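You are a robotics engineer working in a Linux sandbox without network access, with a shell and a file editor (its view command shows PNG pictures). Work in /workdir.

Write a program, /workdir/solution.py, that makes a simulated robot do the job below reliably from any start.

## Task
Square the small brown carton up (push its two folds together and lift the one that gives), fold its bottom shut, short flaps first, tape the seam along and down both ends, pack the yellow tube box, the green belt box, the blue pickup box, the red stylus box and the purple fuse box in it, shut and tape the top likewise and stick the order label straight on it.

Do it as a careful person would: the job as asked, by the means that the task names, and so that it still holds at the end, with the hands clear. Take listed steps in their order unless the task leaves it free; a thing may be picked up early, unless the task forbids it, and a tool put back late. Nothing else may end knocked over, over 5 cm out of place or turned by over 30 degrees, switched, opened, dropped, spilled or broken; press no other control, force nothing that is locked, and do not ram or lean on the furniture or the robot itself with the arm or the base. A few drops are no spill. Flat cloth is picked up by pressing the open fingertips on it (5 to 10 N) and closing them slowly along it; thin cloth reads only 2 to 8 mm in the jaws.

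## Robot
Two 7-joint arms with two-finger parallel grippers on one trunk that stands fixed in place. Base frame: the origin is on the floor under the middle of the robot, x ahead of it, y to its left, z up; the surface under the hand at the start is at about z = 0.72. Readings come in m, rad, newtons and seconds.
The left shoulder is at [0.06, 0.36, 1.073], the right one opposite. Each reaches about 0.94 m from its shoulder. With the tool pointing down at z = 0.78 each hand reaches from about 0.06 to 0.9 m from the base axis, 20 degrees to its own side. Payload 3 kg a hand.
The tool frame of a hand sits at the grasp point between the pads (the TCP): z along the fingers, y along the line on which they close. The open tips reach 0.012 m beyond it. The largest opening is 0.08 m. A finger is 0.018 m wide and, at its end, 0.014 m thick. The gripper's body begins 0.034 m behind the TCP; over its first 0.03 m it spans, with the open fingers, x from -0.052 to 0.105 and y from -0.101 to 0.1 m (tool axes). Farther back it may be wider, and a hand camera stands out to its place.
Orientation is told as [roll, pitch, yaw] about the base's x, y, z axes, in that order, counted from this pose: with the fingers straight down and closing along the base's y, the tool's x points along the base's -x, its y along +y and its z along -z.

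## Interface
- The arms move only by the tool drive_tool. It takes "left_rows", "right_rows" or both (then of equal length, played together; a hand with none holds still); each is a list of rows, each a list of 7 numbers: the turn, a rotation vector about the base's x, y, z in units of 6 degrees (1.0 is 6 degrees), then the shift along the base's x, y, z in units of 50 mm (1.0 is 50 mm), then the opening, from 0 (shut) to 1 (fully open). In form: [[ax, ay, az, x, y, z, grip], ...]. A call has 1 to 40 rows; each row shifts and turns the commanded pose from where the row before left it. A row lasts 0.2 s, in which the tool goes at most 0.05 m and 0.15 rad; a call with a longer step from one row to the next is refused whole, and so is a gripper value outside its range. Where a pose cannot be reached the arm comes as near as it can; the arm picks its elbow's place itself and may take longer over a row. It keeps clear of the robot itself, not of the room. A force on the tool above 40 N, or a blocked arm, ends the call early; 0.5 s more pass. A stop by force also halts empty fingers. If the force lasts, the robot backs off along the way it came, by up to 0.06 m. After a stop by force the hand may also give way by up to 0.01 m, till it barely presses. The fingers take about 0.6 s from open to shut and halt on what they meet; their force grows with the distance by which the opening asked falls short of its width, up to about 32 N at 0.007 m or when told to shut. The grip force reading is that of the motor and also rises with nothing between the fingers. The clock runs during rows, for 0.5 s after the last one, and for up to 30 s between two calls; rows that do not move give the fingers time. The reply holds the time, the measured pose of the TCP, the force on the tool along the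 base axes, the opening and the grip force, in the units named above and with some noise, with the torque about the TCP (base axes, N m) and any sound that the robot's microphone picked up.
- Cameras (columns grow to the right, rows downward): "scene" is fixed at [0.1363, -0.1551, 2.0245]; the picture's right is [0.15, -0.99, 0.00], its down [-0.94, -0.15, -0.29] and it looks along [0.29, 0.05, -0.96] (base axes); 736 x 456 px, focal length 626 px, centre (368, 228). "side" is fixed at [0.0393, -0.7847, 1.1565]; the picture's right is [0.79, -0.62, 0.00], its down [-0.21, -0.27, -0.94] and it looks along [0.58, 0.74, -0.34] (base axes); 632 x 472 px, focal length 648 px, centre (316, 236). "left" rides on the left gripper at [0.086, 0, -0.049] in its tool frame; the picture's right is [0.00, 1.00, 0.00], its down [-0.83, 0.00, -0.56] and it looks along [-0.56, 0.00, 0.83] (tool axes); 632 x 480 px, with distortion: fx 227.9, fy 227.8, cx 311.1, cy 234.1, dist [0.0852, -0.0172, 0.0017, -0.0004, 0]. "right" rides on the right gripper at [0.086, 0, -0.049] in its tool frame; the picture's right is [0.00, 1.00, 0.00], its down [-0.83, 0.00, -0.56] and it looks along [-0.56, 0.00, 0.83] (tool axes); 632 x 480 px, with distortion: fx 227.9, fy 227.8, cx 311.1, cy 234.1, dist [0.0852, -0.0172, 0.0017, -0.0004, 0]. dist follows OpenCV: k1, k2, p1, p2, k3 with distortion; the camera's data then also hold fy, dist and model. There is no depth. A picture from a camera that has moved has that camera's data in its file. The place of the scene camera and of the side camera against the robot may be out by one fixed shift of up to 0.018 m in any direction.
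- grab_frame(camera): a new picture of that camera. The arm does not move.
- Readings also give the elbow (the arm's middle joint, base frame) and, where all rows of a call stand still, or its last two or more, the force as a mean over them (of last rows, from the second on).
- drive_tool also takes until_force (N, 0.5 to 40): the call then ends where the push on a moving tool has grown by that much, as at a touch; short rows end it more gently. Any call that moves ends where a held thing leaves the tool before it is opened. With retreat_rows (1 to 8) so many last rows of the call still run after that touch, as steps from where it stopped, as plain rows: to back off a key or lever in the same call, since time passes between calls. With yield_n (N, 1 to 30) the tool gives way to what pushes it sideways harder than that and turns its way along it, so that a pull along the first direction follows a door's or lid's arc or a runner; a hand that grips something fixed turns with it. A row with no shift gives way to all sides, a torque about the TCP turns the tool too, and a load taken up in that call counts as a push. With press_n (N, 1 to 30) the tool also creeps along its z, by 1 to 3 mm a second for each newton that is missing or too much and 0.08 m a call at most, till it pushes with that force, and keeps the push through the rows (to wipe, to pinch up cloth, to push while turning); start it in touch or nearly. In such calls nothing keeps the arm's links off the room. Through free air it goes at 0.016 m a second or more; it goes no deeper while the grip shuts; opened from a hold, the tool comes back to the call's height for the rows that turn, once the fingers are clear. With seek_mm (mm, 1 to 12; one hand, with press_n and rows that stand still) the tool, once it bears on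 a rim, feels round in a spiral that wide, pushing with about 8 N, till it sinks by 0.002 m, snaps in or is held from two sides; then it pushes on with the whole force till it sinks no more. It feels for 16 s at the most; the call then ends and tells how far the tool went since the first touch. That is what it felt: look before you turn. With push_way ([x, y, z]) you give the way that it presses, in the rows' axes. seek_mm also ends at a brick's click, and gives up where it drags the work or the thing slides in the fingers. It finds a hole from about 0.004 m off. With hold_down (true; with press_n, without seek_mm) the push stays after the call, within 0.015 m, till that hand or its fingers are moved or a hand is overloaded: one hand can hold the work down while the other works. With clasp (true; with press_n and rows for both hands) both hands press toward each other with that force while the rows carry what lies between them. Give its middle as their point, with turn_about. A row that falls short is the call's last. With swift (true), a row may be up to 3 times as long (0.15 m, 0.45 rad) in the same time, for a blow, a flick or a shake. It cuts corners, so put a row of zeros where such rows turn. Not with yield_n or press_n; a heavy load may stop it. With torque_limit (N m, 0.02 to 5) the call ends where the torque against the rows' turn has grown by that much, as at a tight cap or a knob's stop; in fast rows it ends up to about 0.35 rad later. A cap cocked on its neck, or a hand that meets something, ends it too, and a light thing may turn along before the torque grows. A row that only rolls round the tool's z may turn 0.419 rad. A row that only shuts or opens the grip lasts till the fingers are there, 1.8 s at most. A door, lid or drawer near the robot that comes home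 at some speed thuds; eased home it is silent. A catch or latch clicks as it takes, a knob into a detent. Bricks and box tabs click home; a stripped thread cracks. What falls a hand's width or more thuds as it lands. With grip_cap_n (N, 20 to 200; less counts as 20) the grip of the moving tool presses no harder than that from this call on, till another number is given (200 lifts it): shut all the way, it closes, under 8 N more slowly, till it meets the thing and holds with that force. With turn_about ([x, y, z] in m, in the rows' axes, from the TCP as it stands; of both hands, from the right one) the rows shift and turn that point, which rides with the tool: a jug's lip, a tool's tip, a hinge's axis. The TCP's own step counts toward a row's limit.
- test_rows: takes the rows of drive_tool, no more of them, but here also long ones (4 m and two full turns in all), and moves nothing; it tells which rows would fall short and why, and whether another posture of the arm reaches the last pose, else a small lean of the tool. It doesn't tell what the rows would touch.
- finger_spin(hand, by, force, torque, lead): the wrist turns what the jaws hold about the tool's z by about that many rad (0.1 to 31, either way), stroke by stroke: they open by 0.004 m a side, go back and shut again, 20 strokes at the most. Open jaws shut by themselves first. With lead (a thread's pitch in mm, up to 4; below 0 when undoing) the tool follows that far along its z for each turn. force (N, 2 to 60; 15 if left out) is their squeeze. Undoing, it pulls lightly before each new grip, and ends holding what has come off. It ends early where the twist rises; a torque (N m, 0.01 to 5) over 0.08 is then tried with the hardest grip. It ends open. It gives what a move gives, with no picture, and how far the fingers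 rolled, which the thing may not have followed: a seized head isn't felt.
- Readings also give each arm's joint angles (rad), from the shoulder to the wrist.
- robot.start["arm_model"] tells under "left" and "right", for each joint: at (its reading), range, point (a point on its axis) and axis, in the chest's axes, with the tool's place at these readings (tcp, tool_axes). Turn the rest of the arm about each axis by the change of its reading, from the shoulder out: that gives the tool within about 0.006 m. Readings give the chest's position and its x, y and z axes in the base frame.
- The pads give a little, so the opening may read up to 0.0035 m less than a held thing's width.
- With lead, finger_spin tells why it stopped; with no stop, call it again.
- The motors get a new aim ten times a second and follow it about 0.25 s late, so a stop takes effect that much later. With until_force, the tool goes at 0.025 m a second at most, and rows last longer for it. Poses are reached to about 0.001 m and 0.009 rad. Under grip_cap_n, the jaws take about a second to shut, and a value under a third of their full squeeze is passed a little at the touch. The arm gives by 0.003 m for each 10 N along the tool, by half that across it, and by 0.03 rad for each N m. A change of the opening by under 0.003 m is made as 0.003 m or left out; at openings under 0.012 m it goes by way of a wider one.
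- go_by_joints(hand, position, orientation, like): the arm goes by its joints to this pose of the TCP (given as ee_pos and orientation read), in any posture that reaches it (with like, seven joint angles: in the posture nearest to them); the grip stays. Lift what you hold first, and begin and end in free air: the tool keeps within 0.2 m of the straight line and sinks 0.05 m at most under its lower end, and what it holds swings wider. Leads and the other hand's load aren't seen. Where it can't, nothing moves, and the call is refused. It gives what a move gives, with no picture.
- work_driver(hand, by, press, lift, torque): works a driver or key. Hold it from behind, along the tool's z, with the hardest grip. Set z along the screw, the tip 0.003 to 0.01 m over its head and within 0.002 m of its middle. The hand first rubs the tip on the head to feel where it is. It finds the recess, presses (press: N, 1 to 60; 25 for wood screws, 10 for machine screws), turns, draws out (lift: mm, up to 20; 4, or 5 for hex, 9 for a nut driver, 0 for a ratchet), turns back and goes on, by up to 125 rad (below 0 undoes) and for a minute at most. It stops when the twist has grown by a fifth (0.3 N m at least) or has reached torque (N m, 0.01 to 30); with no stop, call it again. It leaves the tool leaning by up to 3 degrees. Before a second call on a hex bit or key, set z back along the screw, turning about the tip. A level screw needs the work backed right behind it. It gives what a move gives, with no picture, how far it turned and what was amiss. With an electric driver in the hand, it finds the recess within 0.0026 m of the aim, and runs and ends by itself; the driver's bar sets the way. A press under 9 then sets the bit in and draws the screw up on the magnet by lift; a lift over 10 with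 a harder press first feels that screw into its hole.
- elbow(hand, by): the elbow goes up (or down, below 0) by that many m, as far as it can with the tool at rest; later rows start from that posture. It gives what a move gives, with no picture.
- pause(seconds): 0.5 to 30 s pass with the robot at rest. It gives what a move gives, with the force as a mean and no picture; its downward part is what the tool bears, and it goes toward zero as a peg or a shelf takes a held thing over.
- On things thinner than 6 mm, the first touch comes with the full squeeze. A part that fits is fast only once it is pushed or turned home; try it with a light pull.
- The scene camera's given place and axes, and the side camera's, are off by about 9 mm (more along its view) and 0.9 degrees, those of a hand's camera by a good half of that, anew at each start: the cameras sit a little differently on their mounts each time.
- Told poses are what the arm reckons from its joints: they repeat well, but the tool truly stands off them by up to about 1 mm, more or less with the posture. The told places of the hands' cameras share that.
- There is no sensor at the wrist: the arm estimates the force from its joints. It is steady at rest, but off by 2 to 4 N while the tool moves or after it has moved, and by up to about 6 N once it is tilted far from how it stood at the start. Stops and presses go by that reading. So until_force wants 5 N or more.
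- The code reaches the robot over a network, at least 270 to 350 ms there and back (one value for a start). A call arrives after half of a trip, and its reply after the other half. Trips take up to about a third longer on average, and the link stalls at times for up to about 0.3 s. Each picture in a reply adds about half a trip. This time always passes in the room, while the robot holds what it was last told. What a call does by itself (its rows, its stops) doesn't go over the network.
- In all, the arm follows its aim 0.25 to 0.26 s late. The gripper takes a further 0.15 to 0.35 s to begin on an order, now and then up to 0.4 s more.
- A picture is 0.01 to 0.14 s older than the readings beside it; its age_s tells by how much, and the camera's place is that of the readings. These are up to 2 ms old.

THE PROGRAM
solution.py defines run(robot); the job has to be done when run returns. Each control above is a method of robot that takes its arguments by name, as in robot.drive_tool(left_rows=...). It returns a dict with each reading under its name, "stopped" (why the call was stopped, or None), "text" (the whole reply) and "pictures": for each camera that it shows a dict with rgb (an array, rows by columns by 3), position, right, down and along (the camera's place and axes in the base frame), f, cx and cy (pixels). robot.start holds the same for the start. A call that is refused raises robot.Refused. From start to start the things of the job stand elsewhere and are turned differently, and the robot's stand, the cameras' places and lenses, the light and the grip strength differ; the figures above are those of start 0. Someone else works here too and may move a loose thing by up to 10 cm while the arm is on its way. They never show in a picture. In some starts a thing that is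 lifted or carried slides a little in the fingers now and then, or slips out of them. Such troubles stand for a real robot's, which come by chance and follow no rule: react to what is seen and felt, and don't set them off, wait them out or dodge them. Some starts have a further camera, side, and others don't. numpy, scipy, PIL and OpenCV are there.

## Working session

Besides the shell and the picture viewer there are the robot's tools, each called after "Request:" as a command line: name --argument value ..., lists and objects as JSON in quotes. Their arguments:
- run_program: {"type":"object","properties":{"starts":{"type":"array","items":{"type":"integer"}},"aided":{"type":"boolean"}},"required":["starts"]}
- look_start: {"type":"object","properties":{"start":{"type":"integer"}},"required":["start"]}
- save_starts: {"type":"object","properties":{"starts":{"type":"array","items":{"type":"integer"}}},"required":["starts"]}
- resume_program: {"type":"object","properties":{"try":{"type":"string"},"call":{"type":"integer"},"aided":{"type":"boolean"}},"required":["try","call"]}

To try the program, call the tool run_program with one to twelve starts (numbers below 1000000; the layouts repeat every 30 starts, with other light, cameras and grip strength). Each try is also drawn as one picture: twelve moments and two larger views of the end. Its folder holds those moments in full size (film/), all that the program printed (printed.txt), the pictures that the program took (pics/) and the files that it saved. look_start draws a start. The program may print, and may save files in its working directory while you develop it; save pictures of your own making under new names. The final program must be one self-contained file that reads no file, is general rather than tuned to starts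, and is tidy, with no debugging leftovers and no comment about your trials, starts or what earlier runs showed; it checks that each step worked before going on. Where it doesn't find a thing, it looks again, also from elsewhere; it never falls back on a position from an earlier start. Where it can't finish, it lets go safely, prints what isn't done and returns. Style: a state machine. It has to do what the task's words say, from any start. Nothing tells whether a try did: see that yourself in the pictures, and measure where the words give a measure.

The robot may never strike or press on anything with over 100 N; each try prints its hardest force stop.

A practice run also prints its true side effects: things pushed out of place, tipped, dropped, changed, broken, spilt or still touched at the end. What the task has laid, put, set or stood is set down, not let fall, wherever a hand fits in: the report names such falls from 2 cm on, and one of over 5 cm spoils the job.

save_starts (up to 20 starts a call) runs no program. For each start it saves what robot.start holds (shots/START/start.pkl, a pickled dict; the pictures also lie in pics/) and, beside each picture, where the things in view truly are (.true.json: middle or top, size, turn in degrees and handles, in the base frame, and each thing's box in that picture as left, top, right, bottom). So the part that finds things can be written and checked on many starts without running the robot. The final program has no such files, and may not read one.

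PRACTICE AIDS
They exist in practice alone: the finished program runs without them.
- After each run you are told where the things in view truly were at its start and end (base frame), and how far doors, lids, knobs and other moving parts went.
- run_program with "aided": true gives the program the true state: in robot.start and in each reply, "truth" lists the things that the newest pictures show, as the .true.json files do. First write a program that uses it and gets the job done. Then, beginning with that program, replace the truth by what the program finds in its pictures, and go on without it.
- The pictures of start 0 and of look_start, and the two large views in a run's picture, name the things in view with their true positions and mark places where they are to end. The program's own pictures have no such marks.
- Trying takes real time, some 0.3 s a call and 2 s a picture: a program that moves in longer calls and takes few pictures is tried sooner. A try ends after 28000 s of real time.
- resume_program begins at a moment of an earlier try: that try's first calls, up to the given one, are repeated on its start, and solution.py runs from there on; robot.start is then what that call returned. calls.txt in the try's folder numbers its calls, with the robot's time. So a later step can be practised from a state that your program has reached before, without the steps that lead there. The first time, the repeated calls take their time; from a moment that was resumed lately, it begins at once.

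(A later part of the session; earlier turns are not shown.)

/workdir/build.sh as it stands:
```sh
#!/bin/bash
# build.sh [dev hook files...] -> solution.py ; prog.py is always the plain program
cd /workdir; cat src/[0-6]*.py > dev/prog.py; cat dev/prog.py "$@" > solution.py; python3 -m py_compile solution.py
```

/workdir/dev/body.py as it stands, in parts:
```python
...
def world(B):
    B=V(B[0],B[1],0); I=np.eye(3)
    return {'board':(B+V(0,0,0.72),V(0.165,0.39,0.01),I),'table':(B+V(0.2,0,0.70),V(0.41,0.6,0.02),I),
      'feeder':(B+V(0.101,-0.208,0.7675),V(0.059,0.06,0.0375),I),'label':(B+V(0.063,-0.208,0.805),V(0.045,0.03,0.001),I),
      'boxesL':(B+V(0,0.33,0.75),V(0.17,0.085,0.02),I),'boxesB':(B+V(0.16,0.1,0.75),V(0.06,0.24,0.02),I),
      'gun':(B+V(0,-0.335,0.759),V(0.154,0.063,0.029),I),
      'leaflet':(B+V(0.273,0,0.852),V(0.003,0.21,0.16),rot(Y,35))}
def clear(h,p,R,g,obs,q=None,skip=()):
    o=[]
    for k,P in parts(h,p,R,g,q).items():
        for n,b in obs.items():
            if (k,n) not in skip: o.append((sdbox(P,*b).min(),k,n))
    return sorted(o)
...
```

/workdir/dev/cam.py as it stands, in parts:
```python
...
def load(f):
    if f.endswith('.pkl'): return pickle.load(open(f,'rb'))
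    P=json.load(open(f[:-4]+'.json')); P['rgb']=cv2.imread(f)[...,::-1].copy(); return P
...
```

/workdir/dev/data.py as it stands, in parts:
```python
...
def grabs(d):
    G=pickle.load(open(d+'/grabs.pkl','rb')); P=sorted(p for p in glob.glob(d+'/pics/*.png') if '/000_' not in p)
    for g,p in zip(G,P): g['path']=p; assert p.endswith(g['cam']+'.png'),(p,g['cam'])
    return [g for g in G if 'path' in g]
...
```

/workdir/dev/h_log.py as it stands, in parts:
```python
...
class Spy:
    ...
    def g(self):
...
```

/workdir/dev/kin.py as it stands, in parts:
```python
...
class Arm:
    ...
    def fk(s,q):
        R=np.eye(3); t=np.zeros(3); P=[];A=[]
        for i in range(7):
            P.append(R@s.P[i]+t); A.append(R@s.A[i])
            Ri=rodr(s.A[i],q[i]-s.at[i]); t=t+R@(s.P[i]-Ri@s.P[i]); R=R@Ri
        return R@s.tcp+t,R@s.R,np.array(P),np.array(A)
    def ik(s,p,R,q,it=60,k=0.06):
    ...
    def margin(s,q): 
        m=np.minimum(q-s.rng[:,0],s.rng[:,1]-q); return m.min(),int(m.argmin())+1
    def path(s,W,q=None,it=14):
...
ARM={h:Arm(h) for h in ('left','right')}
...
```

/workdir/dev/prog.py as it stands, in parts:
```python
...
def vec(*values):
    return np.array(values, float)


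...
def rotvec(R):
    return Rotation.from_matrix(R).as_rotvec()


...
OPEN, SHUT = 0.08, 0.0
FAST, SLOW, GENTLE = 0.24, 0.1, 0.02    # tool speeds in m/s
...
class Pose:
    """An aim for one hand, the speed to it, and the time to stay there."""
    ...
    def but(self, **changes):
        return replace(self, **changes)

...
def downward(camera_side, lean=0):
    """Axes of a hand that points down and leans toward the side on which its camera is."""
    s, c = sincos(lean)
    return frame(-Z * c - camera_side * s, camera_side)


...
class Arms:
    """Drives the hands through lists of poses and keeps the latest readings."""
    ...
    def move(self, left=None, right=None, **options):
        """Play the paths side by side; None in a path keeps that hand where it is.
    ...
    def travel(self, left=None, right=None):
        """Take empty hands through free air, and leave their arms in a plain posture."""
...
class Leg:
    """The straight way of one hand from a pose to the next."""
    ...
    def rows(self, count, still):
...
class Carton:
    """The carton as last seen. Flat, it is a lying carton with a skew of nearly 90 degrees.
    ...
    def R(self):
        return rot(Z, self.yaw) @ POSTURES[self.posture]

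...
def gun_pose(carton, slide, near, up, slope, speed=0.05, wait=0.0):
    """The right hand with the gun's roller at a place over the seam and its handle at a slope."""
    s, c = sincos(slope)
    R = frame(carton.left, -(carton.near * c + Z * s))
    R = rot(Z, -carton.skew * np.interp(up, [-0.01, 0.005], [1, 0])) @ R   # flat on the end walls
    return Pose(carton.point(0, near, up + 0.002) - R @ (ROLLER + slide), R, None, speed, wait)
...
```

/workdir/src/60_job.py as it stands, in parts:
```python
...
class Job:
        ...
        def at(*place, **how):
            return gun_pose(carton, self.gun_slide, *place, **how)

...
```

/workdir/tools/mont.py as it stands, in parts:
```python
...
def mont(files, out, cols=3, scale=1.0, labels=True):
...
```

View /workdir/v/a.png

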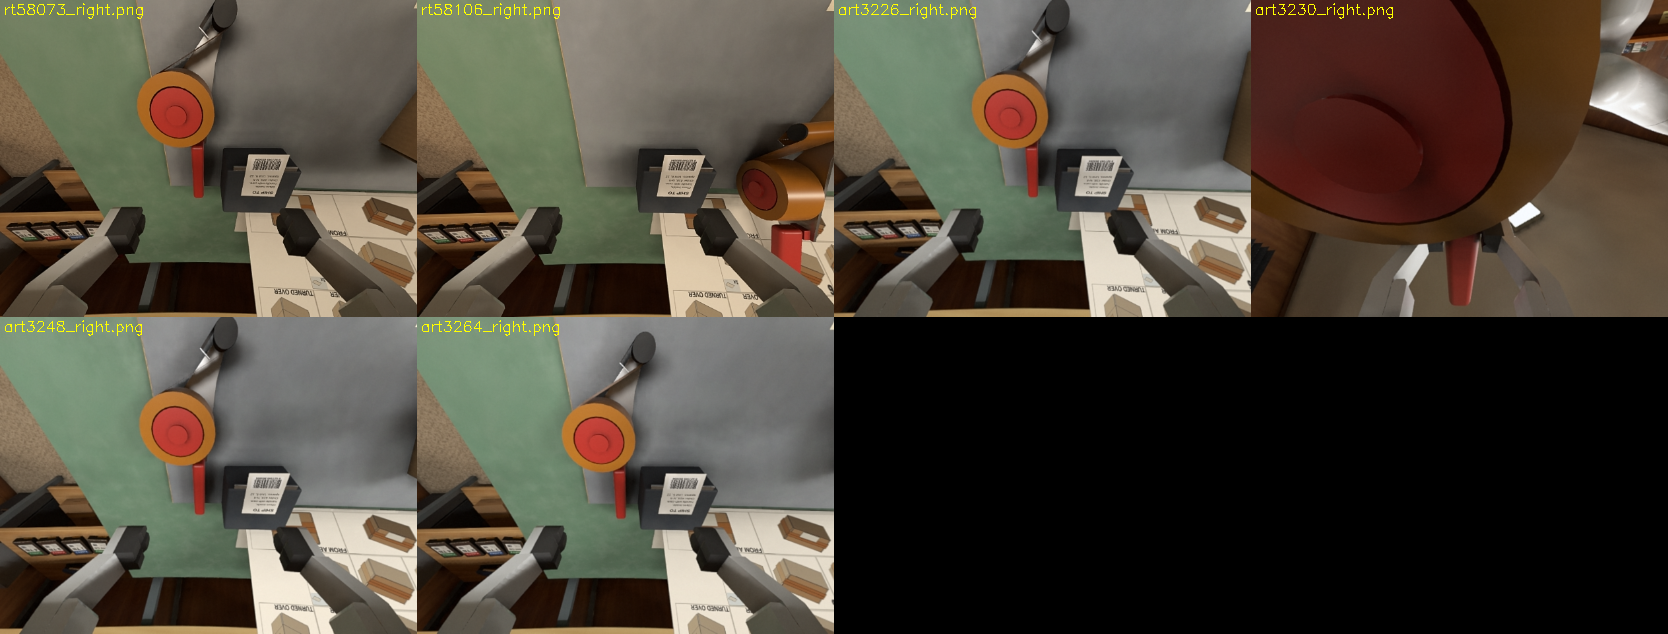

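```bash
cd /workdir; for f in runs/*/log.txt runs/*/printed.txt; do n=$(grep -c 'stopped.*left the tool' $f); [ $n -gt 0 ] && echo $f $n; done; echo; for d in runs/05[1-9]* runs/06*; do echo -n "${d##*/}:$(grep -c '\] tape ' $d/log.txt 2>/dev/null)/$(grep -c '\] pack ' $d/log.txt 2>/dev/null) "; done; echo; grep -h '  slide' runs/06*/log.txt | cut -c1-40 | tr '\n' ';'; sed -n '/^\[29\]/,/^\[30\]/p' runs/061_start3/log.txt | cut -c1-200; sed -n '/TROUBLE stopped in row 6 (right hand): the arm/,/^\[27\]/p' runs/061_start3/log.txt | cut -c1-250
```

```text
runs/057_start26/log.txt 2
runs/059_start1/log.txt 1
runs/061_start3/log.txt 4
runs/061_start58/log.txt 2
runs/057_start26/printed.txt 1
runs/059_start1/printed.txt 1
runs/061_start3/printed.txt 2
runs/061_start58/printed.txt 1

051_start0:0/0 051_start3:0/0 051_start9:0/0 052_start1:0/0 052_start3:0/0 053_start3:1/0 053_start6:1/0 054_start3:1/0 055_start3:1/0 056_start6:0/0 057_start1:2/0 057_start12:1/0 057_start18:0/0 057_start26:2/6 057_start3:2/5 057_start6:1/1 058_start1:1/0 058_start12:2/0 059_start1:1/0 059_start13:1/0 059_start26:0/0 059_start3:0/0 059_start4:1/0 059_start6:1/0 060_start1:1/0 060_start26:1/0 060_start3:1/0 060_start4:1/0 060_start42:1/0 061_start1:1/4 061_start17:2/6 061_start23:3/6 061_start3:4/5 061_start4:2/6 061_start58:2/0 061_start6:1/3 
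  slide [ 27.7 -17.7  14.5] 47 47;  slide [ 28.4 -17.6  14.5] 48 48;  slide [ 26.7 -17.2  15. ] 61 61;  slide [ 27.5 -17.9  13.9] 63 63;  slide [ 28.4 -17.9  13.7] 71 71;  slide [ 26.4 -17.9  14.6] 46 46;  slide [ 27.4 -16.9  14.8] 63 63;  slide [ 27.  -16.8  14.9] 209 209;  slide [ 27.2 -17.5  15.4] 47 47;  slide [ 27.2 -17.1  15.4] 193 193;  slide [ 26.6 -17.   15.5] 235 235;  slide [ 27.1 -16.7  14. ] 63 63;  slide [ 27.4 -16.9  12.9] 198 198;  slide [ 27.2 -17.5  14.5] 62 62;  slide [ 26.6 -17.1  14.1] 208 208;  slide [ 27.4 -17.5  14.3] 54 54;[29] tape t=522 upright 0.403 0.049 y117.0 s-3 [90 90 90 90]
  #214 t526 drive r[0.4298,-0.3495,0.9494]F[1,3,2]w0.0798  C[0.437,-0.011,0.775]y-153t90 bbf90 btf90 bw93 fbf90 ftf90 rbf90 rtf90 rw87
  #214 ~ re[-0.2,0.5,-0.6][-0.4,0.0,-0.4]
  #216 t531 drive r[0.4885,-0.3697,0.7745]F[1,1,1]w0.0219  C[0.437,-0.011,0.775]y-153t90 btf90 bw93 fbf90 ftf90 rbf90 rtf90 rw87
  #216 ~ re[0.5,0.3,0.5][0.2,0.0,0.1]
  #217 t533 drive r[0.489,-0.3697,0.8349]F[2,-2,0]w0.0 stopped in row 5 (right hand): the held thing left the tool; the commanded pose is now the measured one C[0.437,-0.011,0.775]y-153t90 btf88 bw93 
  TROUBLE stopped in row 5 (right hand): the held thing left the tool; the commanded pose is now the measured one
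  #218 t538 drive l[0.3436,-0.0017,1.0565]F[1,0,2]w0.058  C[0.437,-0.012,0.775]y-153t90 btf32 bw93 ftf32 ltf88 rtf88 rw87
  #218 ~ le[2.2,-0.0,6.5][-0.1,0.1,0.1]
  #219 t542 drive r[0.4708,-0.3702,1.0502]F[-1,2,1]w0.0099  C[0.437,-0.012,0.775]y-153t90 btf32 bw93 ftf32 ltf88 rtf88 rw87
  #219 ~ re[-0.4,-0.3,0.2][0.1,0.2,0.1]
[30] assess t=542 upright 0.403 0.049 y117.0 s-3 [90 90 90 90]
  TROUBLE stopped in row 6 (right hand): the arm was blocked; the commanded pose is now the measured one
  #200 t485 drive r[0.4886,-0.3691,0.8512]F[-1,-3,-5]w0.0219  C[0.446,-0.029,0.775]y-155t90 bbf90 btf87 bw93 ftf87 rbf90 rtf90 rw87
  #201 t490 drive r[0.4881,-0.3689,0.9739]F[-1,1,0]w0.0439  C[0.446,-0.029,0.775]y-155t90 bbf90 btf87 bw93 fbf90 ftf87 rbf90 rtf90 rw87
  #201 ~ re[-0.3,0.1,-0.1][0.4,-0.2,-0.1]
  #202 t491 go_by r[0.4486,-0.3286,1.0535]F[0,-1,2]w0.0439  C[0.446,-0.029,0.775]y-155t90 bbf90 btf87 bw93 fbf90 ftf87 rbf90 rtf90 rw87
  #203 t495 drive l[0.3492,-0.0007,1.0565]F[1,1,1]w0.0582  C[0.446,-0.029,0.775]y-155t90 btf32 bw93 ftf32 ltf88 rtf88 rw87
  #203 ~ le[0.3,0.1,6.5][-0.1,0.2,0.0]
  #204 t498 drive r[0.4484,-0.3288,1.1036]F[0,-1,0]w0.0538  C[0.446,-0.029,0.775]y-155t90 btf32 bw93 ftf32 ltf88 lw87 rbf90 rtf88 rw87
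  #204 ~ re[-0.1,-0.4,0.1][0.3,-0.1,0.3]
[27] assess t=498 upright 0.413 0.033 y115.0 s-3 [90 90 90 90]
```

```bash
cd /workdir; python3 - <<'E'
import sys,glob,cv2
sys.path.insert(0,'.')
from tools.mont import mont
from dev.data import *
ims=[]
G=grabs('runs/061_start58'); g=[g for g in G if g['cam']=='scene'][-1]; ims.append(cv2.resize(cv2.imread(g['path'])[40:330,200:620],None,fx=1.8,fy=1.8))
F=sorted(glob.glob('runs/061_start58/film/*')); print(F[-4:])
F=sorted(glob.glob('runs/061_start3/film/*')); print(F)
mont(ims,'v/a.png',1)
E
cat dev/kin.py; cat dev/body.py | head -40
```

```text
['runs/061_start58/film/08_165s.png', 'runs/061_start58/film/09_197s.png', 'runs/061_start58/film/10_239s.png', 'runs/061_start58/film/11_255s.png']
['runs/061_start3/film/00_0s.png', 'runs/061_start3/film/01_28s.png', 'runs/061_start3/film/02_68s.png', 'runs/061_start3/film/03_106s.png', 'runs/061_start3/film/04_146s.png', 'runs/061_start3/film/05_219s.png', 'runs/061_start3/film/06_276s.png', 'runs/061_start3/film/07_345s.png', 'runs/061_start3/film/08_430s.png', 'runs/061_start3/film/09_502s.png', 'runs/061_start3/film/10_576s.png', 'runs/061_start3/film/11_613s.png']
import pickle, sys
sys.path.insert(0,'/workdir/dev')
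from lib import *
AM=pickle.load(open('/workdir/shots/0/start.pkl','rb'))['arm_model']
CH=V(0,0,1.0731)
def rodr(a,t):
    K=np.array([[0,-a[2],a[1]],[a[2],0,-a[0]],[-a[1],a[0],0]]); return np.eye(3)+math.sin(t)*K+(1-math.cos(t))*K@K
class Arm:
    def __init__(s,h):
        m=AM[h]; s.h=h; s.at=np.array(m['at']); s.P=np.array(m['point'])+CH; s.A=np.array([unit(a) for a in m['axis']])
        s.tcp=np.array(m['tcp'])+CH; s.R=Rot.from_matrix(np.array(m['tool_axes']).T).as_matrix(); s.rng=np.array(m['range'])
    def fk(s,q):
        R=np.eye(3); t=np.zeros(3); P=[];A=[]
        for i in range(7):
            P.append(R@s.P[i]+t); A.append(R@s.A[i])
            Ri=rodr(s.A[i],q[i]-s.at[i]); t=t+R@(s.P[i]-Ri@s.P[i]); R=R@Ri
        return R@s.tcp+t,R@s.R,np.array(P),np.array(A)
    def ik(s,p,R,q,it=60,k=0.06):
        q=np.array(q,float); mid=s.rng.mean(1); half=(s.rng[:,1]-s.rng[:,0])/2
        for n in range(it):
            pc,Rc,P,A=s.fk(q); e=np.r_[p-pc,0.3*rotvec(R@Rc.T)]
            J=np.vstack([np.cross(A,pc-P).T,0.3*A.T])
            Ji=J.T@np.linalg.inv(J@J.T+4e-4*np.eye(6))
            u=(q-mid)/half; g=-(u**7)*4-0.1*u
            N=np.linalg.svd(J)[2][-1]
            dq=Ji@e+N*np.clip((N@g)*k,-0.03,0.03)*(n<it-4)
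            dq*=min(1,0.15/(np.abs(dq).max()+1e-9))
            q=np.clip(q+dq,s.rng[:,0],s.rng[:,1])
        pc,Rc,P,A=s.fk(q)
        return q,np.linalg.norm(p-pc)+0.3*np.linalg.norm(rotvec(R@Rc.T))
    def margin(s,q): 
        m=np.minimum(q-s.rng[:,0],s.rng[:,1]-q); return m.min(),int(m.argmin())+1
    def path(s,W,q=None,it=14):
        q=s.at.copy() if q is None else q; out=[]
        p0,R0_,_,_=s.fk(q)
        for p,R in W:
            a=rotvec(R@R0_.T); n=max(1,math.ceil(max(np.linalg.norm(p-p0)/0.06,np.linalg.norm(a)/0.3))); worst=0; wm=(9,0)
            for k in range(1,n+1):
                q,e=s.ik(p0+(p-p0)*k/n,Rot.from_rotvec(a*k/n).as_matrix()@R0_,q,it); worst=max(worst,e); wm=min(wm,s.margin(q))
            out.append((q,worst,wm)); p0,R0_=p,R
        return out
ARM={h:Arm(h) for h in ('left','right')}
def rep(h,W,q=None):
    o=ARM[h].path(W,q)
    for (p,R),(q,e,m) in zip(W,o):
        print(h[0],np.round(p,3),'z',np.round(R[:,2],2),'x',np.round(R[:,0],2),'err %.3f marg %.2f j%d'%(e,*m),'q',np.round(q,2))
    return o[-1][0]
from kin import *
import itertools
def boxpts(c,h,R=np.eye(3),n=0.012):
    g=[np.linspace(-a,a,max(2,int(2*a/n)+1)) for a in h]; P=np.array(list(itertools.product(*g)))
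    e=(np.abs(np.abs(P)-h)<1e-9).sum(1); return P[e>=1]@R.T+c, e[e>=1]
def cyl(c,a,r,L,n=0.012):
    a=unit(a); u=unit(np.cross(a,[0.3,0.5,0.8])); v=np.cross(a,u)
    return np.array([c+a*s+r*(u*math.cos(t)+v*math.sin(t)) for s in np.linspace(-L/2,L/2,max(2,int(L/n)+1)) for t in np.linspace(0,6.283,int(6.283*r/n)+1)])
CR=np.column_stack([-CAM_D,Y,CAM_A]); 
PARTS={'body':(V(0,0,-0.05),V(0.021,0.101,0.016),np.eye(3)),'body2':(V(0,0,-0.084),V(0.029,0.102,0.018),np.eye(3)),'grip':(V(0,0,-0.122),V(0.04,0.088,0.017),np.eye(3)),'block':(V(-0.041,0,-0.062),V(0.011,0.02,0.024),np.eye(3)),
 'cam':(CAM_P-CAM_A*0.013,V(0.012,0.014,0.012),CR),'stalk':(V(0.06,0,-0.085),V(0.04,0.005,0.005),rot(Y,-38))}
HAND={k:boxpts(*v) for k,v in PARTS.items()}
def parts(h,p,R,g,q=None,edges=False):
    o={k:(P[e>=2] if edges else P)@R.T+p for k,(P,e) in HAND.items()}
    o['fing']=np.vstack([boxpts(V(0,s*(0.04*g+0.007),-0.011),V(0.009,0.007,0.023))[0] for s in(1,-1)])@R.T+p
    o['l7']=cyl(V(0,0,-0.128),Z,0.044,0.055,0.02 if edges else 0.012)@R.T+p
    o['l6']=cyl(V(0,0,-0.21),Z,0.046,0.11,0.03 if edges else 0.012)@R.T+p
    if q is not None:
        _,_,P,A=ARM[h].fk(q); c=P[5]+A[5]*np.dot(p-P[5],A[5])
        o['j6']=cyl(c,A[5],0.055,0.12,0.03 if edges else 0.015)
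        o['l5']=cyl(c-A[4]*0.17*np.sign(np.dot(A[4],c-P[3])),A[4],0.06,0.34,0.03)
    return o
def sdbox(P,c,h,R=np.eye(3)):
    d=np.abs((P-c)@R)-h; return np.linalg.norm(np.maximum(d,0),axis=1)+np.minimum(d.max(1),0)

def world(B):
    B=V(B[0],B[1],0); I=np.eye(3)
    return {'board':(B+V(0,0,0.72),V(0.165,0.39,0.01),I),'table':(B+V(0.2,0,0.70),V(0.41,0.6,0.02),I),
      'feeder':(B+V(0.101,-0.208,0.7675),V(0.059,0.06,0.0375),I),'label':(B+V(0.063,-0.208,0.805),V(0.045,0.03,0.001),I),
      'boxesL':(B+V(0,0.33,0.75),V(0.17,0.085,0.02),I),'boxesB':(B+V(0.16,0.1,0.75),V(0.06,0.24,0.02),I),
      'gun':(B+V(0,-0.335,0.759),V(0.154,0.063,0.029),I),
      'leaflet':(B+V(0.273,0,0.852),V(0.003,0.21,0.16),rot(Y,35))}
def clear(h,p,R,g,obs,q=None,skip=()):
    o=[]
    for k,P in parts(h,p,R,g,q).items():
        for n,b in obs.items():
            if (k,n) not in skip: o.append((sdbox(P,*b).min(),k,n))
    return sorted(o)
def fmt(o,n=2): return ' '.join('%s/%s %.0f'%(k,m,d*1000) for d,k,m in o[:n])
```

```bash
cd /workdir; for r in 057_start26 059_start1; do grep -n 'stopped.*left the tool' -B4 -A1 runs/$r/log.txt | cut -c1-210 | head -7; done; python3 - <<'E'
import pickle,numpy as np
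G=pickle.load(open('/workdir/runs/061_start3/grabs.pkl','rb'))
for g in G:
    t=g['truth'].get('red tape gun')
    if g['n']>200: print(g['n'],g['cam'],t['centre'],t['yaw'],t['tilt'],t['seen'],end=' | ')
E
```

```text
117-  #85 t256 drive l[0.6843,0.3119,0.7646]F[-1,2,1]w0.0323  C[0.535,-0.046,0.775]y-166t90 btf-82 bw93 ftf-81 lbf90 ltf0 lw87
118-  #85 ~ le[-0.7,-0.1,-0.4][0.4,0.2,0.1]
119-  #86 t258 drive l[0.6844,0.3118,0.9289]F[-1,1,-2]w0.0323  C[0.535,-0.046,0.775]y-166t90 btf-82 bw93 ftf-81 ltf0 lw87 rtf0
120-  #86 ~ le[-0.6,-0.2,-1.1][0.4,0.3,0.1]
121:  #87 t260 drive l[0.6616,0.2629,0.9316]F[0,2,-2]w0.0057 stopped in row 3 (left hand): the held thing left the tool; the commanded pose is now the measured one heard: thud C[0.535,-0.046,0.775]y-166t90 btf-
122:  TROUBLE stopped in row 3 (left hand): the held thing left the tool; the commanded pose is now the measured one
123-  #88 t264 drive l[0.6617,0.2625,1.0504]F[-2,0,-1]w0.016  C[0.535,-0.046,0.775]y-166t90 btf-82 fbf90 ftf-81 ltf0 lw87 rtf0
103-  S [-90, 8, 85] -> n-94.3 u9.3 F n-1.6 l-0.1 z3.6 T 0.17 0.21 -0.73 w0.0232 gun[43, -21, 12] C[0, 0, 0] 
104-  #63 t155 drive r[0.6835,0.0051,1.0768]F[2,0,2]w0.0279  C[0.609,-0.047,0.841]y-1t90 bbf90 bw93 fbf90 lbf90 ltf0 lw87 rbf90
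105-  #63 ~ re[1.3,-0.6,1.0][0.2,-1.2,-0.1] roller l0.0 n-55.0 u10.7 gun[40,-30,12]
106-  S [-50, 8, 85] -> n-55.0 u8.7 F n-1.7 l0.0 z1.9 T 0.34 0.11 -0.94 w0.0279 gun[40, -30, 12] C[0, 0, 0] 
107:  #64 t157 drive l[0.5375,0.1334,0.9623]F[-1,-1,1]w0.0799 r[0.6819,0.0056,1.0761]F[-3,0,5]w0.0 stopped in row 5 (right hand): the held thing left the tool; the commanded pose is now the measured one heard: 
108-  #65 t166 drive r[0.6975,-0.32,0.9353]F[0,1,2]w0.0442  C[0.34,-0.055,0.123]y5t90
206 scene [0.461, -0.386, 0.759] 180.0 0 203 | 207 left [0.461, -0.386, 0.759] 180.0 0 203 | 208 right [0.461, -0.386, 0.759] 180.0 0 203 | 213 right [0.461, -0.386, 0.759] 180.0 0 203 | 215 right [0.461, -0.386, 0.759] 180.0 0 203 | 221 scene [0.473, -0.38, 0.759] -178.0 0 219 | 222 left [0.473, -0.38, 0.759] -178.0 0 219 | 223 right [0.473, -0.38, 0.759] -178.0 0 219 | 228 right [0.473, -0.38, 0.759] -178.0 0 219 | 230 right [0.473, -0.38, 0.759] -178.0 0 219 | 237 scene [0.493, -0.363, 0.759] -173.0 0 234 | 238 left [0.493, -0.363, 0.759] -173.0 0 234 | 239 right [0.493, -0.363, 0.759] -173.0 0 234 | 243 scene [0.493, -0.363, 0.759] -173.0 0 234 | 244 left [0.493, -0.363, 0.759] -173.0 0 234 | 245 right [0.493, -0.363, 0.759] -173.0 0 234 | 
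```

View /workdir/v/a.png

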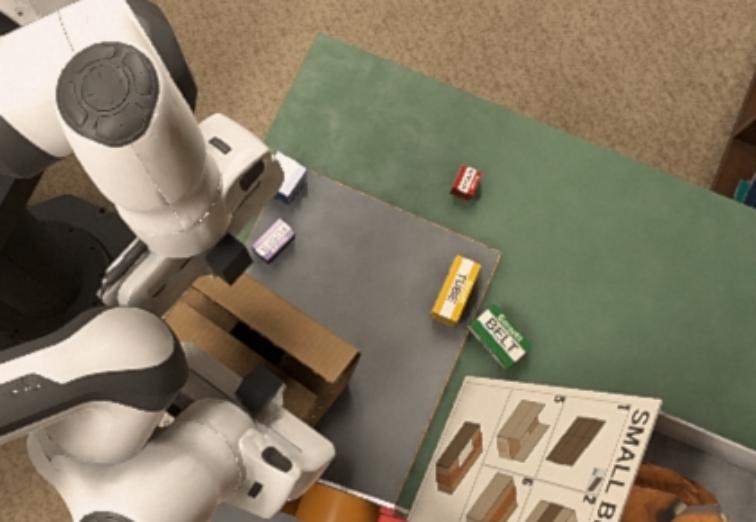

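```bash
cd /workdir; cat dev/h_rehearse.py; cat > dev/near.py <<'E'
import sys; sys.path.insert(0,'/workdir/dev')
import body, numpy as np, prog as P
from kin import ARM
def chk(B,x,y,yaw,posture,way,pins=True):
    c=P.Carton(posture,x,y,yaw,-3); W={k:v for k,v in body.world(B).items() if k in('leaflet','feeder','board','table')}
    poses=[P.gun_pose(c,0,0,0.05,90)-c.left*0.22]+[P.gun_pose(c,0,*w) for w in way]
    q0,_=ARM['right'].ik(np.array([B[0],B[1]-0.3,1.0]),P.downward(-P.X),ARM['right'].at)
    o=ARM['right'].path([(p.p,p.R) for p in poses],q0)
    return [(p,q,e,m,body.clear('right',p.p,p.R,0.27,W,q)[0]) for p,(q,e,m) in zip(poses,o)]
WAY=[(-0.135,0.04,100),(-0.128,-0.03,100),(-0.1255,-0.057,100),(-0.124,-0.068,100),(-0.1015,-0.068,100),(-0.05,0.009,86),(0.097,0.008,82),(0.125,0.002,52),(0.123,-0.012,30),(0.1065,-0.057,30),(0.118,-0.064,53),(0.16,-0.045,55),(0.16,0.1,80)]
if __name__=='__main__':
    for B,c in (((0.46,-0.1),(0.425,-0.015,115)),((0.46,-0.05),(0.413,0.033,115))):
        for w,(p,q,e,m,cl) in zip([0]+WAY,chk(B,*c,'upright',WAY)): print(w,np.round(p.p,3),'err %.3f m %.2f j%d'%(e,*m),np.round(q,1),'%.0f %s %s'%(cl[0]*1000,*cl[1:]))
E
python3 dev/near.py; sed -n '/^\[30\]/,$p' runs/061_start23/log.txt | grep -v ' ~' | cut -c1-260 | tail -14
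```

```text
# ---- dev: rehearsal with test_rows
class RecArms(Arms):
    def __init__(s):
        s.aim={'left':Pose(vec(0.44,0.14,1.06),downward(-X),0.08),'right':Pose(vec(0.44,-0.32,1.06),downward(-X),0.08)}; s.W=[]; s.tag=''
    def width(s,h): return 0.0032 if h=='left' else 0.022
    def settle(s,*h): pass
    def unwind(s,h,pose,like=None): s.move(**{h:[pose]})
    heard='rip'
    def travel(s,left=None,right=None): s.move(left and [left],right and [right])
    def move(s,left=None,right=None,**o):
        for a,b in itertools.zip_longest(left or [],right or []):
            for h,x in (('left',a),('right',b)):
                if x: s.aim[h]=x.but(opening=x.opening if x.opening is not None else s.aim[h].opening)
            s.W.append((s.tag,s.aim['left'],s.aim['right']))
class FakeEyes:
    def look(s,*c): return []
    def find_carton(s,v,e,b): return e
    def find_gun(s,v,b): return Block(b.point(0.038,-0.319,0.044),np.eye(3))
    def find_label(s,v,b): return Block(b.point(0.063,-0.208,0.075),np.eye(3))
    def taped(s,*a): return True
    def labelled(s,*a): return True
def record(B,dx,dy,phi):
    j=Job.__new__(Job); j.arms=RecArms(); j.eyes=FakeEyes(); j.board=Block(vec(*B,0.73),np.eye(3)); j.boxes={}; j.packed=[]; j.done=set(); j.gun_home=None
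    j.workplace=lambda po: Carton(po,B[0]+dx,B[1]+dy,phi)
    j.carton=Carton('lying',B[0]-0.025,B[1]+0.016,0,5)
    def do(*names):
        for n in names: j.arms.tag=n+('T' if j.carton.posture=='upright' else ''); getattr(j,n)()
    do('assess','stand','assess','fold_short','assess','fold_long','tape','inspect_tape','tip_over','set_upright','assess','spread','assess')
    j.arms.tag='pack'; j.arms.move(right=[lookout(j.carton,-1,0.25)])
    for it in list(ITEMS.values())[1:4]:
        r=packing_reach(it); p=Pose(j.carton.point(it.left,r),downward(j.carton.near*-np.sign(r)))
        j.arms.move([Pose(vec(B[0],B[1]+0.3,0.95),downward(Y)),p.at_height(0.94),p.at_height(0.787),p.at_height(0.96)])
    j.packed=list(ITEMS)
    do('assess','fold_short','assess','fold_long','tape','inspect_tape','label','inspect_label')
    return j.arms.W
def rehearse(robot,arms,W,tags):
    ks=[k for k,w in enumerate(W) if w[0] in tags]; k0=ks[0]
    pts=[(k-k0,W[k][1],W[k][2]) for k in [k0-1]+ks]
    if tags[0].startswith('tape'): pts=[(-2,W[k0-1][1]+Z*0.1,W[k0-1][2])]+pts[:38]
    for tol in (0.001,0.01,0.02,0.03,0.045,0.06):
        now=dict(arms.aim); rows={h:[] for h in HANDS}; lab=[]
        for n,(k,*g) in enumerate(pts):
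            legs={h:Leg(h,now[h],x) for h,x in zip(HANDS,g)}
            size=max(np.linalg.norm(l.shift)+0.15*np.linalg.norm(l.swing+l.rest) for l in legs.values())
            if size<tol: continue
            c=2 if any(l.swing.any() for l in legs.values()) else 1
            for h,l in legs.items(): rows[h]+=l.rows(c,0); now[h]=l.goal
            lab+=[k]*c
        if len(lab)<=40: break
    try: t=robot.test_rows(left_rows=rows['left'],right_rows=rows['right'])['text']
    except robot.Refused as e: return 'REFUSED '+str(e)[:100]
    if 'fall short' not in t: return None
    import re
    t=re.sub(r'; no clear posture[^)]*|; another posture[^)]*| \(1 is at the shoulder\)| hand would fall short','',t.replace('\n',' '))
    t=re.sub(r'row ((\d+, )*\d+)',lambda m:'@'+','.join(str(lab[int(x)-1]) for x in m.group(1).split(', ')),t)
    return t[:260]
def run(robot):
    import time
    j=Job(robot); arms=j.arms; F=open('log.txt','w')
    arms.move([Pose(vec(0.44, 0.14, 1.06), downward(-X), OPEN)],[Pose(vec(0.44, -0.32, 1.06), downward(-X), OPEN)]); t0=time.time()
    for B in BS:
        j.board=Block(vec(*B,0.73),np.eye(3)); c=j.workplace('upright')
        arms.travel(lookout(c,1),lookout(c,-1))
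        cand=(B,c.x-B[0],c.y-B[1],c.yaw); W=record(*cand); print('B',B,'cand',np.round(cand[1:],3),file=F)
        for tags in STEPTAGS:
            r=rehearse(robot,arms,W,tags)
            if r: print('   ',tags[0],r,flush=True,file=F)
    print('real',time.time()-t0)
BS=[(.46,-.05),(.46,-.1),(.51,0),(.51,-.1),(.51,-.2),(.56,0),(.56,-.1),(.56,-.2),(.61,0),(.61,-.15),(.66,0),(.66,-.1),(.66,-.2)]
STEPTAGS=(('fold_short',),('fold_long',),('tape',),('inspect_tape',),('tip_over',),('set_upright',),('spreadT',),('pack',),('fold_shortT',),('fold_longT',),('tapeT',),('inspect_tapeT',),('labelT',))
0 [ 0.556 -0.213  1.04 ] err 0.000 m 0.38 j4 [ 0.3  0.5 -0.5  1.9  1.3  2.1 -2.5] 114 grip leaflet
(-0.135, 0.04, 100) [0.611 0.055 1.021] err 0.000 m 1.03 j2 [ 0.4  0.7 -0.1  1.6  1.6  1.7 -2.1] 55 grip leaflet
(-0.128, -0.03, 100) [0.604 0.056 0.951] err 0.000 m 0.89 j2 [ 0.4  0.8 -0.1  1.5  1.5  1.7 -2.2] 15 l6 leaflet
(-0.1255, -0.057, 100) [0.602 0.055 0.924] err 0.000 m 0.85 j2 [ 0.4  0.9 -0.1  1.5  1.5  1.7 -2.2] 2 l6 leaflet
(-0.124, -0.068, 100) [0.6   0.054 0.913] err 0.000 m 0.83 j2 [ 0.4  0.9 -0.   1.5  1.5  1.7 -2.2] -2 l6 leaflet
(-0.1015, -0.068, 100) [0.58  0.044 0.913] err 0.000 m 0.89 j2 [ 0.3  0.8 -0.   1.6  1.5  1.7 -2.3] 13 l6 leaflet
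(-0.05, 0.009, 86) [0.497 0.002 1.001] err 0.000 m 0.96 j4 [ 0.3  0.4  0.   2.1  1.5  1.6 -2.6] 141 l6 leaflet
(0.097, 0.008, 82) [ 0.353 -0.065  1.001] err 0.000 m 0.45 j4 [ 0.2  0.1  0.   2.6  1.4  1.7 -2.8] 154 l6 feeder
(0.125, 0.002, 52) [ 0.248 -0.115  0.977] err 0.000 m 0.14 j4 [ 0.2 -0.1 -0.   2.9  1.3  1.7 -3.5] 152 cam board
(0.123, -0.012, 30) [ 0.206 -0.141  0.923] err 0.128 m 0.00 j7 [ 0.2  0.1 -0.   2.9  1.2  1.6 -3.6] 102 body2 table
(0.1065, -0.057, 30) [ 0.221 -0.134  0.878] err 0.158 m 0.00 j7 [ 0.1  0.3  0.1  2.8  1.2  1.6 -3.6] 54 grip board
(0.118, -0.064, 53) [ 0.259 -0.113  0.913] err 0.073 m 0.00 j7 [-0.1  0.2  0.3  2.8  1.3  1.6 -3.6] 86 cam board
(0.16, -0.045, 55) [ 0.226 -0.128  0.934] err 0.000 m 0.07 j7 [-0.1  0.1  0.3  2.9  1.2  1.6 -3.6] 106 cam board
(0.16, 0.1, 80) [ 0.29  -0.094  1.093] err 0.000 m 0.14 j4 [-0.1 -0.4  0.2  2.8  1.4  1.8 -2.6] 253 cam board
0 [ 0.544 -0.165  1.04 ] err 0.000 m 0.36 j4 [ 0.4  0.4 -0.5  2.   1.3  2.  -2.5] 124 grip leaflet
(-0.135, 0.04, 100) [0.599 0.103 1.021] err 0.000 m 1.01 j2 [ 0.5  0.7 -0.1  1.6  1.6  1.7 -2.1] 65 grip leaflet
(-0.128, -0.03, 100) [0.592 0.104 0.951] err 0.000 m 0.87 j2 [ 0.5  0.9 -0.1  1.5  1.6  1.7 -2.2] 25 l6 leaflet
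(-0.1255, -0.057, 100) [0.59  0.103 0.924] err 0.000 m 0.83 j2 [ 0.5  0.9 -0.1  1.5  1.6  1.7 -2.2] 11 l6 leaflet
(-0.124, -0.068, 100) [0.588 0.102 0.913] err 0.000 m 0.81 j2 [ 0.4  0.9 -0.   1.5  1.5  1.6 -2.2] 6 l6 leaflet
(-0.1015, -0.068, 100) [0.568 0.092 0.913] err 0.000 m 0.87 j2 [ 0.4  0.9 -0.   1.6  1.5  1.6 -2.3] 23 l6 leaflet
(-0.05, 0.009, 86) [0.485 0.05  1.001] err 0.000 m 0.98 j4 [ 0.4  0.4  0.   2.1  1.5  1.6 -2.6] 150 l6 feeder
(0.097, 0.008, 82) [ 0.341 -0.017  1.001] err 0.000 m 0.46 j4 [ 0.3  0.1  0.1  2.6  1.5  1.6 -2.8] 157 l6 feeder
(0.125, 0.002, 52) [ 0.236 -0.067  0.977] err 0.000 m 0.14 j4 [ 0.3 -0.1  0.1  2.9  1.5  1.6 -3.5] 152 cam board
(0.123, -0.012, 30) [ 0.194 -0.093  0.923] err 0.126 m 0.00 j7 [ 0.3  0.1  0.   2.9  1.4  1.6 -3.6] 105 body2 table
(0.1065, -0.057, 30) [ 0.209 -0.086  0.878] err 0.158 m 0.00 j7 [ 0.3  0.3  0.1  2.8  1.4  1.5 -3.6] 57 body2 table
(0.118, -0.064, 53) [ 0.247 -0.065  0.913] err 0.074 m 0.00 j7 [ 0.2  0.2  0.2  2.8  1.4  1.6 -3.6] 86 cam board
(0.16, -0.045, 55) [ 0.214 -0.08   0.934] err 0.000 m 0.08 j7 [ 0.2  0.1  0.2  2.9  1.4  1.6 -3.6] 106 cam board
(0.16, 0.1, 80) [ 0.278 -0.046  1.093] err 0.000 m 0.14 j4 [ 0.2 -0.4  0.2  2.8  1.6  1.7 -2.6] 253 cam board
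  #227 t595 drive l[0.3397,-0.0198,0.8328]F[-3,4,20]w0.0481  C[0.431,-0.036,0.775]y-153t90 btf90 ftf90 lbf90 ltf90 lw88 rbf90 rtf90 rw88
  #228 t598 drive r[0.4905,-0.1676,1.0203]F[0,2,-1]w0.0796  C[0.431,-0.036,0.775]y-153t90 bbf90 btf90 bw92 fbf90 ftf90 rbf90 rtf90 rw88
[32] tape t=598 upright 0.397 0.023 y117.0 s-2 [90 90 90 90]
  #230 t602 drive r[0.4305,-0.4009,0.9494]F[-1,1,0]w0.0796  C[0.432,-0.037,0.775]y-153t90 bbf90 btf90 bw92 fbf90 ftf90 rbf90 rtf90 rw88
  #232 t607 drive r[0.4863,-0.4193,0.775]F[1,1,0]w0.0219  C[0.432,-0.037,0.775]y-153t90 btf90 bw92 fbf90 ftf90 rbf90 rtf90 rw88
  #233 t616 drive r[0.5353,-0.1702,1.0402]F[-1,1,-6]w0.0219  C[0.432,-0.037,0.775]y-153t90 btf90 bw92 fbf90 ftf90 rbf90 rtf90 rw88
  #234 t618 drive r[0.581,0.1007,1.0211]F[-2,2,-6]w0.0219  C[0.432,-0.037,0.775]y-153t90 btf90 bw92 fbf90 ftf90 rbf90 rtf90 rw88
  slide [ 26.6 -17.   15.5] 235 235
  #236 t624 drive r[0.5519,0.0884,0.9456]F[1,4,-7]w0.0224  heard: rip, rip, snap, rip C[0.432,-0.037,0.775]y-153t90 btf90 bw92 fbf90 ftf90 rbf90 rtf90 rw88
  #237 t628 drive r[0.469,0.0439,1.003]F[1,3,5]w0.0219  heard: rip, rip, rip C[0.432,-0.037,0.775]y-153t90 btf90 bw92 fbf90 ftf90 rbf90 rtf90 rw88
  #238 t636 drive l[0.3734,0.0704,0.8341]F[1,-2,22]w0.08 r[0.3857,0.0026,1.003]F[0,3,7]w0.0219  heard: rip C[0.432,-0.037,0.775]y-153t90 bbf90 btf90 bw92 ftf90 ltf90 lw88 rtf90
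  #239 t641 drive r[0.1914,-0.1026,0.9319]F[1,1,-4]w0.0219  right hand out of reach, approached as far as the arm can: row 20 (row 20: joint 4, 7 at its end (1 is at the shoulder); short by 0.014 m and 0.07 rad) heard: rip C[0.432,-0.037,0.775]y-153t90 bbf90 b
  TROUBLE a pose was out of reach
END t=641
```

```bash
cd /workdir; cat > dev/near2.py <<'E'
import sys; sys.path.insert(0,'/workdir/dev')
import body, numpy as np, prog as P, itertools
from kin import ARM, rotvec
A=ARM['right']; print(A.rng.T) if __name__=='__main__' else 0
def best_margin(p,R,q):
    """largest joint margin along the self-motion near q (limits ignored while solving)"""
    def solve(q):
        for _ in range(30):
            pc,Rc,Pp,Ax=A.fk(q); e=np.r_[p-pc,0.3*rotvec(R@Rc.T)]; J=np.vstack([np.cross(Ax,pc-Pp).T,0.3*Ax.T])
            if np.abs(e).max()<2e-5: break
            d=J.T@np.linalg.solve(J@J.T+1e-4*np.eye(6),e); q=q+d*min(1,0.3/np.abs(d).max())
        return q,np.linalg.svd(J)[2][-1]
    q,N=solve(np.array(q,float)); best=(A.margin(q),q)
    for sg in (1,-1):
        qq,NN=q,N*sg
        for _ in range(14):
            qq,N2=solve(qq+NN*0.12); NN=N2*np.sign(N2@NN); m=A.margin(qq)
            if m[0]>best[0][0]: best=(m,qq)
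            elif m[0]<best[0][0]-0.05: break
    return best
def test(B,x,y,yaw,posture,fs=100,fu=-0.068,ns=30):
    c=P.Carton(posture,x,y,yaw,-3 if posture=='upright' else 3); W={k:v for k,v in body.world(B).items() if k in('leaflet','feeder')}
    f=P.gun_pose(c,0,-0.124,fu,fs); cl=body.clear('right',f.p,f.R,0.27,W)[0]
    ms=[best_margin(p.p,p.R,[0.2,0.1,0,2.9,1.2,1.6,-3.6]) for p in (P.gun_pose(c,0,0.123,-0.012,ns),P.gun_pose(c,0,0.1065,-0.057,ns))]
    return cl,min(m[0] for m in ms),ms[1][1]
if __name__=='__main__':
    for a in (((.46,-.1),.397,.023,117,'upright'),((.46,-.05),.434,.029,122,'inverted'),((.56,-.055),.506,.016,105,'upright'),((.61,-.15),.552,-.066,98,'upright')):
        cl,m,q=test(*a); print(a,'%.0f %s'%(cl[0]*1000,cl[1]),np.round(m,2),np.round(q,1))
    B=(.46,-.1)
    for x,y,yaw in itertools.product((.40,.415,.43),(-.07,-.02,.03),(108,116,124,132)):
        cl,m,q=test(B,x,y,yaw,'upright',96,-0.06); _,m2,_=test(B,x,y,yaw,'upright',96,-0.06,36); print(x,y,yaw,'%.0f %s'%(cl[0]*1000,cl[1]),'%.2f j%d'%m,'%.2f'%m2[0],end=' | ' if yaw<132 else '\n')
E
python3 dev/near2.py
```

```text
[[-2.86234 -1.72788 -2.86234  0.10472 -2.86234 -0.57596 -3.64774]
 [ 2.86234  1.72788  2.86234  3.03687  2.86234  3.12414  2.07694]]
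((0.46, -0.1), 0.397, 0.023, 117, 'upright') 15 l6 [-0.4  7. ] [-0.9  0.6  1.   2.9  1.1  1.  -4. ]
((0.46, -0.05), 0.434, 0.029, 122, 'inverted') 30 l6 [-0.28  7.  ] [-1.   0.1  1.2  2.9  1.3  1.5 -3.9]
((0.56, -0.055), 0.506, 0.016, 105, 'upright') 20 grip [-0.41  7.  ] [ 1.4  0.6 -0.9  2.7  1.8  2.  -4.1]
((0.61, -0.15), 0.552, -0.066, 98, 'upright') 30 body2 [-0.37  7.  ] [-1.   0.7  1.   2.7  1.2  1.1 -4. ]
0.4 -0.07 108 38 grip -0.48 j7 -0.35 | 0.4 -0.07 116 30 l6 -0.42 j7 -0.30 | 0.4 -0.07 124 16 l6 -0.32 j7 -0.21 | 0.4 -0.07 132 7 l6 -0.21 j7 -0.10
0.4 -0.02 108 38 grip -0.53 j7 -0.39 | 0.4 -0.02 116 30 l6 -0.42 j7 -0.29 | 0.4 -0.02 124 16 l6 -0.31 j7 -0.19 | 0.4 -0.02 132 7 l6 -0.19 j7 -0.08
0.4 0.03 108 38 grip -0.53 j7 -0.38 | 0.4 0.03 116 30 l6 -0.40 j7 -0.26 | 0.4 0.03 124 16 l6 -0.29 j7 -0.17 | 0.4 0.03 132 7 l6 -0.17 j7 -0.05
0.415 -0.07 108 26 grip -0.48 j7 -0.33 | 0.415 -0.07 116 18 l6 -0.39 j7 -0.27 | 0.415 -0.07 124 4 l6 -0.28 j7 -0.17 | 0.415 -0.07 132 -3 l6 -0.18 j7 -0.07
0.415 -0.02 108 26 grip -0.50 j7 -0.36 | 0.415 -0.02 116 18 l6 -0.38 j7 -0.26 | 0.415 -0.02 124 4 l6 -0.27 j7 -0.16 | 0.415 -0.02 132 -3 l6 -0.16 j7 -0.05
0.415 0.03 108 26 grip -0.52 j7 -0.37 | 0.415 0.03 116 18 l6 -0.37 j7 -0.23 | 0.415 0.03 124 4 l6 -0.26 j7 -0.13 | 0.415 0.03 132 -3 l6 -0.13 j7 -0.02
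0.43 -0.07 108 14 grip -0.45 j7 -0.30 | 0.43 -0.07 116 5 l6 -0.35 j7 -0.24 | 0.43 -0.07 124 -3 l6 -0.25 j7 -0.14 | 0.43 -0.07 132 -3 l6 -0.14 j7 -0.03
0.43 -0.02 108 14 grip -0.46 j7 -0.33 | 0.43 -0.02 116 5 l6 -0.35 j7 -0.22 | 0.43 -0.02 124 -3 l6 -0.24 j7 -0.12 | 0.43 -0.02 132 -3 l6 -0.12 j7 -0.01
0.43 0.03 108 14 grip -0.50 j7 -0.35 | 0.43 0.03 116 5 l6 -0.34 j7 -0.21 | 0.43 0.03 124 -3 l6 -0.22 j7 -0.10 | 0.43 0.03 132 -3 l6 -0.10 j7 0.02
```

```bash
cd /workdir; cat > dev/h_t1.py <<'E'

def run(robot):
    import re
    arms=Arms(robot); F=open('log.txt','w')
    arms.travel(Pose(vec(0.44,0.3,1.1),downward(-X),OPEN),Pose(vec(0.44,-0.4,1.0),downward(-X),0.022))
    def way(c,ns): return [gun_pose(c,0,*w) for w in [(-0.135,0.04,96),(-0.124,-0.06,96),(-0.05,0.009,86),(0.097,0.008,82),(0.112,0.009,72),(0.125,0.002,52),(0.124,-0.005,41),(0.123,-0.012,ns),(0.1065,-0.02,ns),(0.1065,-0.04,ns),(0.1065,-0.057,ns),(0.114,-0.061,44),(0.118,-0.064,53),(0.16,-0.045,55),(0.16,0.1,80)]]
    c=Carton('upright',0.415,0.0,117,-3); arms.move(right=[gun_pose(c,0,0,0.05,90,FAST)-c.left*0.22])
    def test(c,ns):
        now=arms.aim['right']; rows=[]
        for p in way(c,ns): l=Leg('right',now,p); rows+=l.rows(2,0); now=l.goal
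        t=robot.test_rows(right_rows=rows)['text']
        if 'fall short' not in t: return 'ok'
        m=re.search(r'joint ([\d, ]+) at.*?short by ([\d.]+) m and ([\d.]+)',t.replace('\n',' '))
        return '%s/%s/%s'%m.groups() if m else t[:150]
    for x,y in itertools.product((.40,.415,.43),(-.07,-.02,.03)):
        print(x,y,' | '.join('%d: %s, %s'%(yaw,test(Carton('upright',x,y,yaw,-3),30),test(Carton('upright',x,y,yaw,-3),35)) for yaw in (106,112,118,124)),file=F,flush=True)
    for p in way(c,30)[2:]:
        try: arms.move(right=[p.but(speed=0.15)])
        except Trouble as e: print(e,file=F)
        print(np.round(p.p,3),np.round(arms.reading['right_joint angles'],2),arms.reading['right_elbow'],file=F,flush=True)
E
./build.sh dev/h_t1.py
```

```text
(no output)
```

Request:
run_program --starts '[23]' --aided true

```text
start 23: the program ran to its end; ended at 59 s after 87 calls; force stops 0; side effects: none; picture: runs/062_start23/film.png
truly, at the start (base frame, m): small brown carton middle [0.435, 0.018, 0.732], turned -90.0 degrees; yellow tube box middle [0.585, 0.205, 0.747], turned -90.0 degrees; small brown carton inside top [0.398, 0.017, 0.801], turned -90.0 degrees; green belt box middle [0.505, 0.205, 0.741], turned -90.0 degrees; blue pickup box middle [0.325, 0.288, 0.747], turned 151.0 degrees; red stylus box middle [0.42, 0.17, 0.743], turned -90.0 degrees; purple fuse box middle [0.34, 0.205, 0.741], turned -90.0 degrees; order label middle [0.523, -0.308, 0.805], turned -90.0 degrees; carton leaflet middle [0.733, -0.1, 0.853], turned -90.0 degrees; label feeder middle [0.561, -0.308, 0.767], turned -90.0 degrees; small brown carton back top flap middle [0.513, -0.117, 0.74], turned to 0.0 degrees (shut 90.0, open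 0.0); small brown carton right top flap middle [0.509, -0.15, 0.734], turned to -0.0 degrees (shut 90.0, open 0.0); small brown carton left top flap middle [0.509, 0.05, 0.738], turned to 0.0 degrees (shut 90.0, open 0.0); packing job board middle [0.46, -0.1, 0.725], turned -90.0 degrees; small brown carton back wall middle [0.435, -0.117, 0.74], turned to 178.0 degrees (shut 90.0, open 0.0); small brown carton left wall middle [0.435, 0.05, 0.738], turned to 2.0 degrees (shut 90.0, open 0.0)
truly, at the end (base frame, m): small brown carton middle [0.435, 0.018, 0.732], turned -90.0 degrees; yellow tube box middle [0.585, 0.205, 0.747], turned -90.0 degrees; small brown carton inside top [0.398, 0.017, 0.801], turned -90.0 degrees; green belt box middle [0.505, 0.205, 0.741], turned -90.0 degrees; blue pickup box middle [0.325, 0.288, 0.747], turned 151.0 degrees; red stylus box middle [0.42, 0.17, 0.743], turned -90.0 degrees; purple fuse box middle [0.34, 0.205, 0.741], turned -90.0 degrees; order label middle [0.523, -0.308, 0.805], turned -90.0 degrees; small brown carton back bottom flap middle [0.357, -0.117, 0.74], turned to 0.0 degrees (shut 90.0, open 0.0); small brown carton right bottom flap middle [0.361, -0.15, 0.734], turned to -0.0 degrees (shut 90.0, open 0.0); small brown carton front bottom flap middle [0.357, 0.018, 0.732], turned to 0.0 degrees (shut 90.0, open 0.0); small brown carton back wall middle [0.435, -0.117, 0.74], turned to 178.0 degrees (shut 90.0, open 0.0); small brown carton left bottom flap middle [0.361, 0.05, 0.738], turned to 0.0 degrees (shut 90.0, open 0.0); small brown carton right wall middle [0.435, -0.15, 0.734], turned to 2.0 degrees (shut 90.0, open 0.0); small brown carton left wall middle [0.435, 0.05, 0.738], turned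 to 2.0 degrees (shut 90.0, open 0.0); packing job board middle [0.46, -0.1, 0.725], turned -90.0 degrees
truly, parts that move: small brown carton back top flap turns from 90 (shut) to 0 (open) degrees: 0 at the start, 0 to 0 on the way, 0 at the end; small brown carton right top flap turns from 90 (shut) to 0 (open) degrees: -0 at the start, -0 to -0 on the way, -0 at the end; small brown carton left top flap turns from 90 (shut) to 0 (open) degrees: 0 at the start, 0 to 0 on the way, 0 at the end; small brown carton back wall turns from 90 (shut) to 0 (open) degrees: 178 at the start, 178 to 178 on the way, 178 at the end; small brown carton left wall turns from 90 (shut) to 0 (open) degrees: 2 at the start, 2 to 2 on the way, 2 at the end; small brown carton right wall turns from 90 (shut) to 0 (open) degrees: 2 at the start, 2 to 2 on the way, 2 at the end; small brown carton right bottom flap turns from 90 (shut) to 0 (open) degrees: -0 at the start, -0 to -0 on the way, -0 at the end; small brown carton back bottom flap turns from 90 (shut) to 0 (open) degrees: 0 at the start, 0 to 0 on the way, 0 at the end
```

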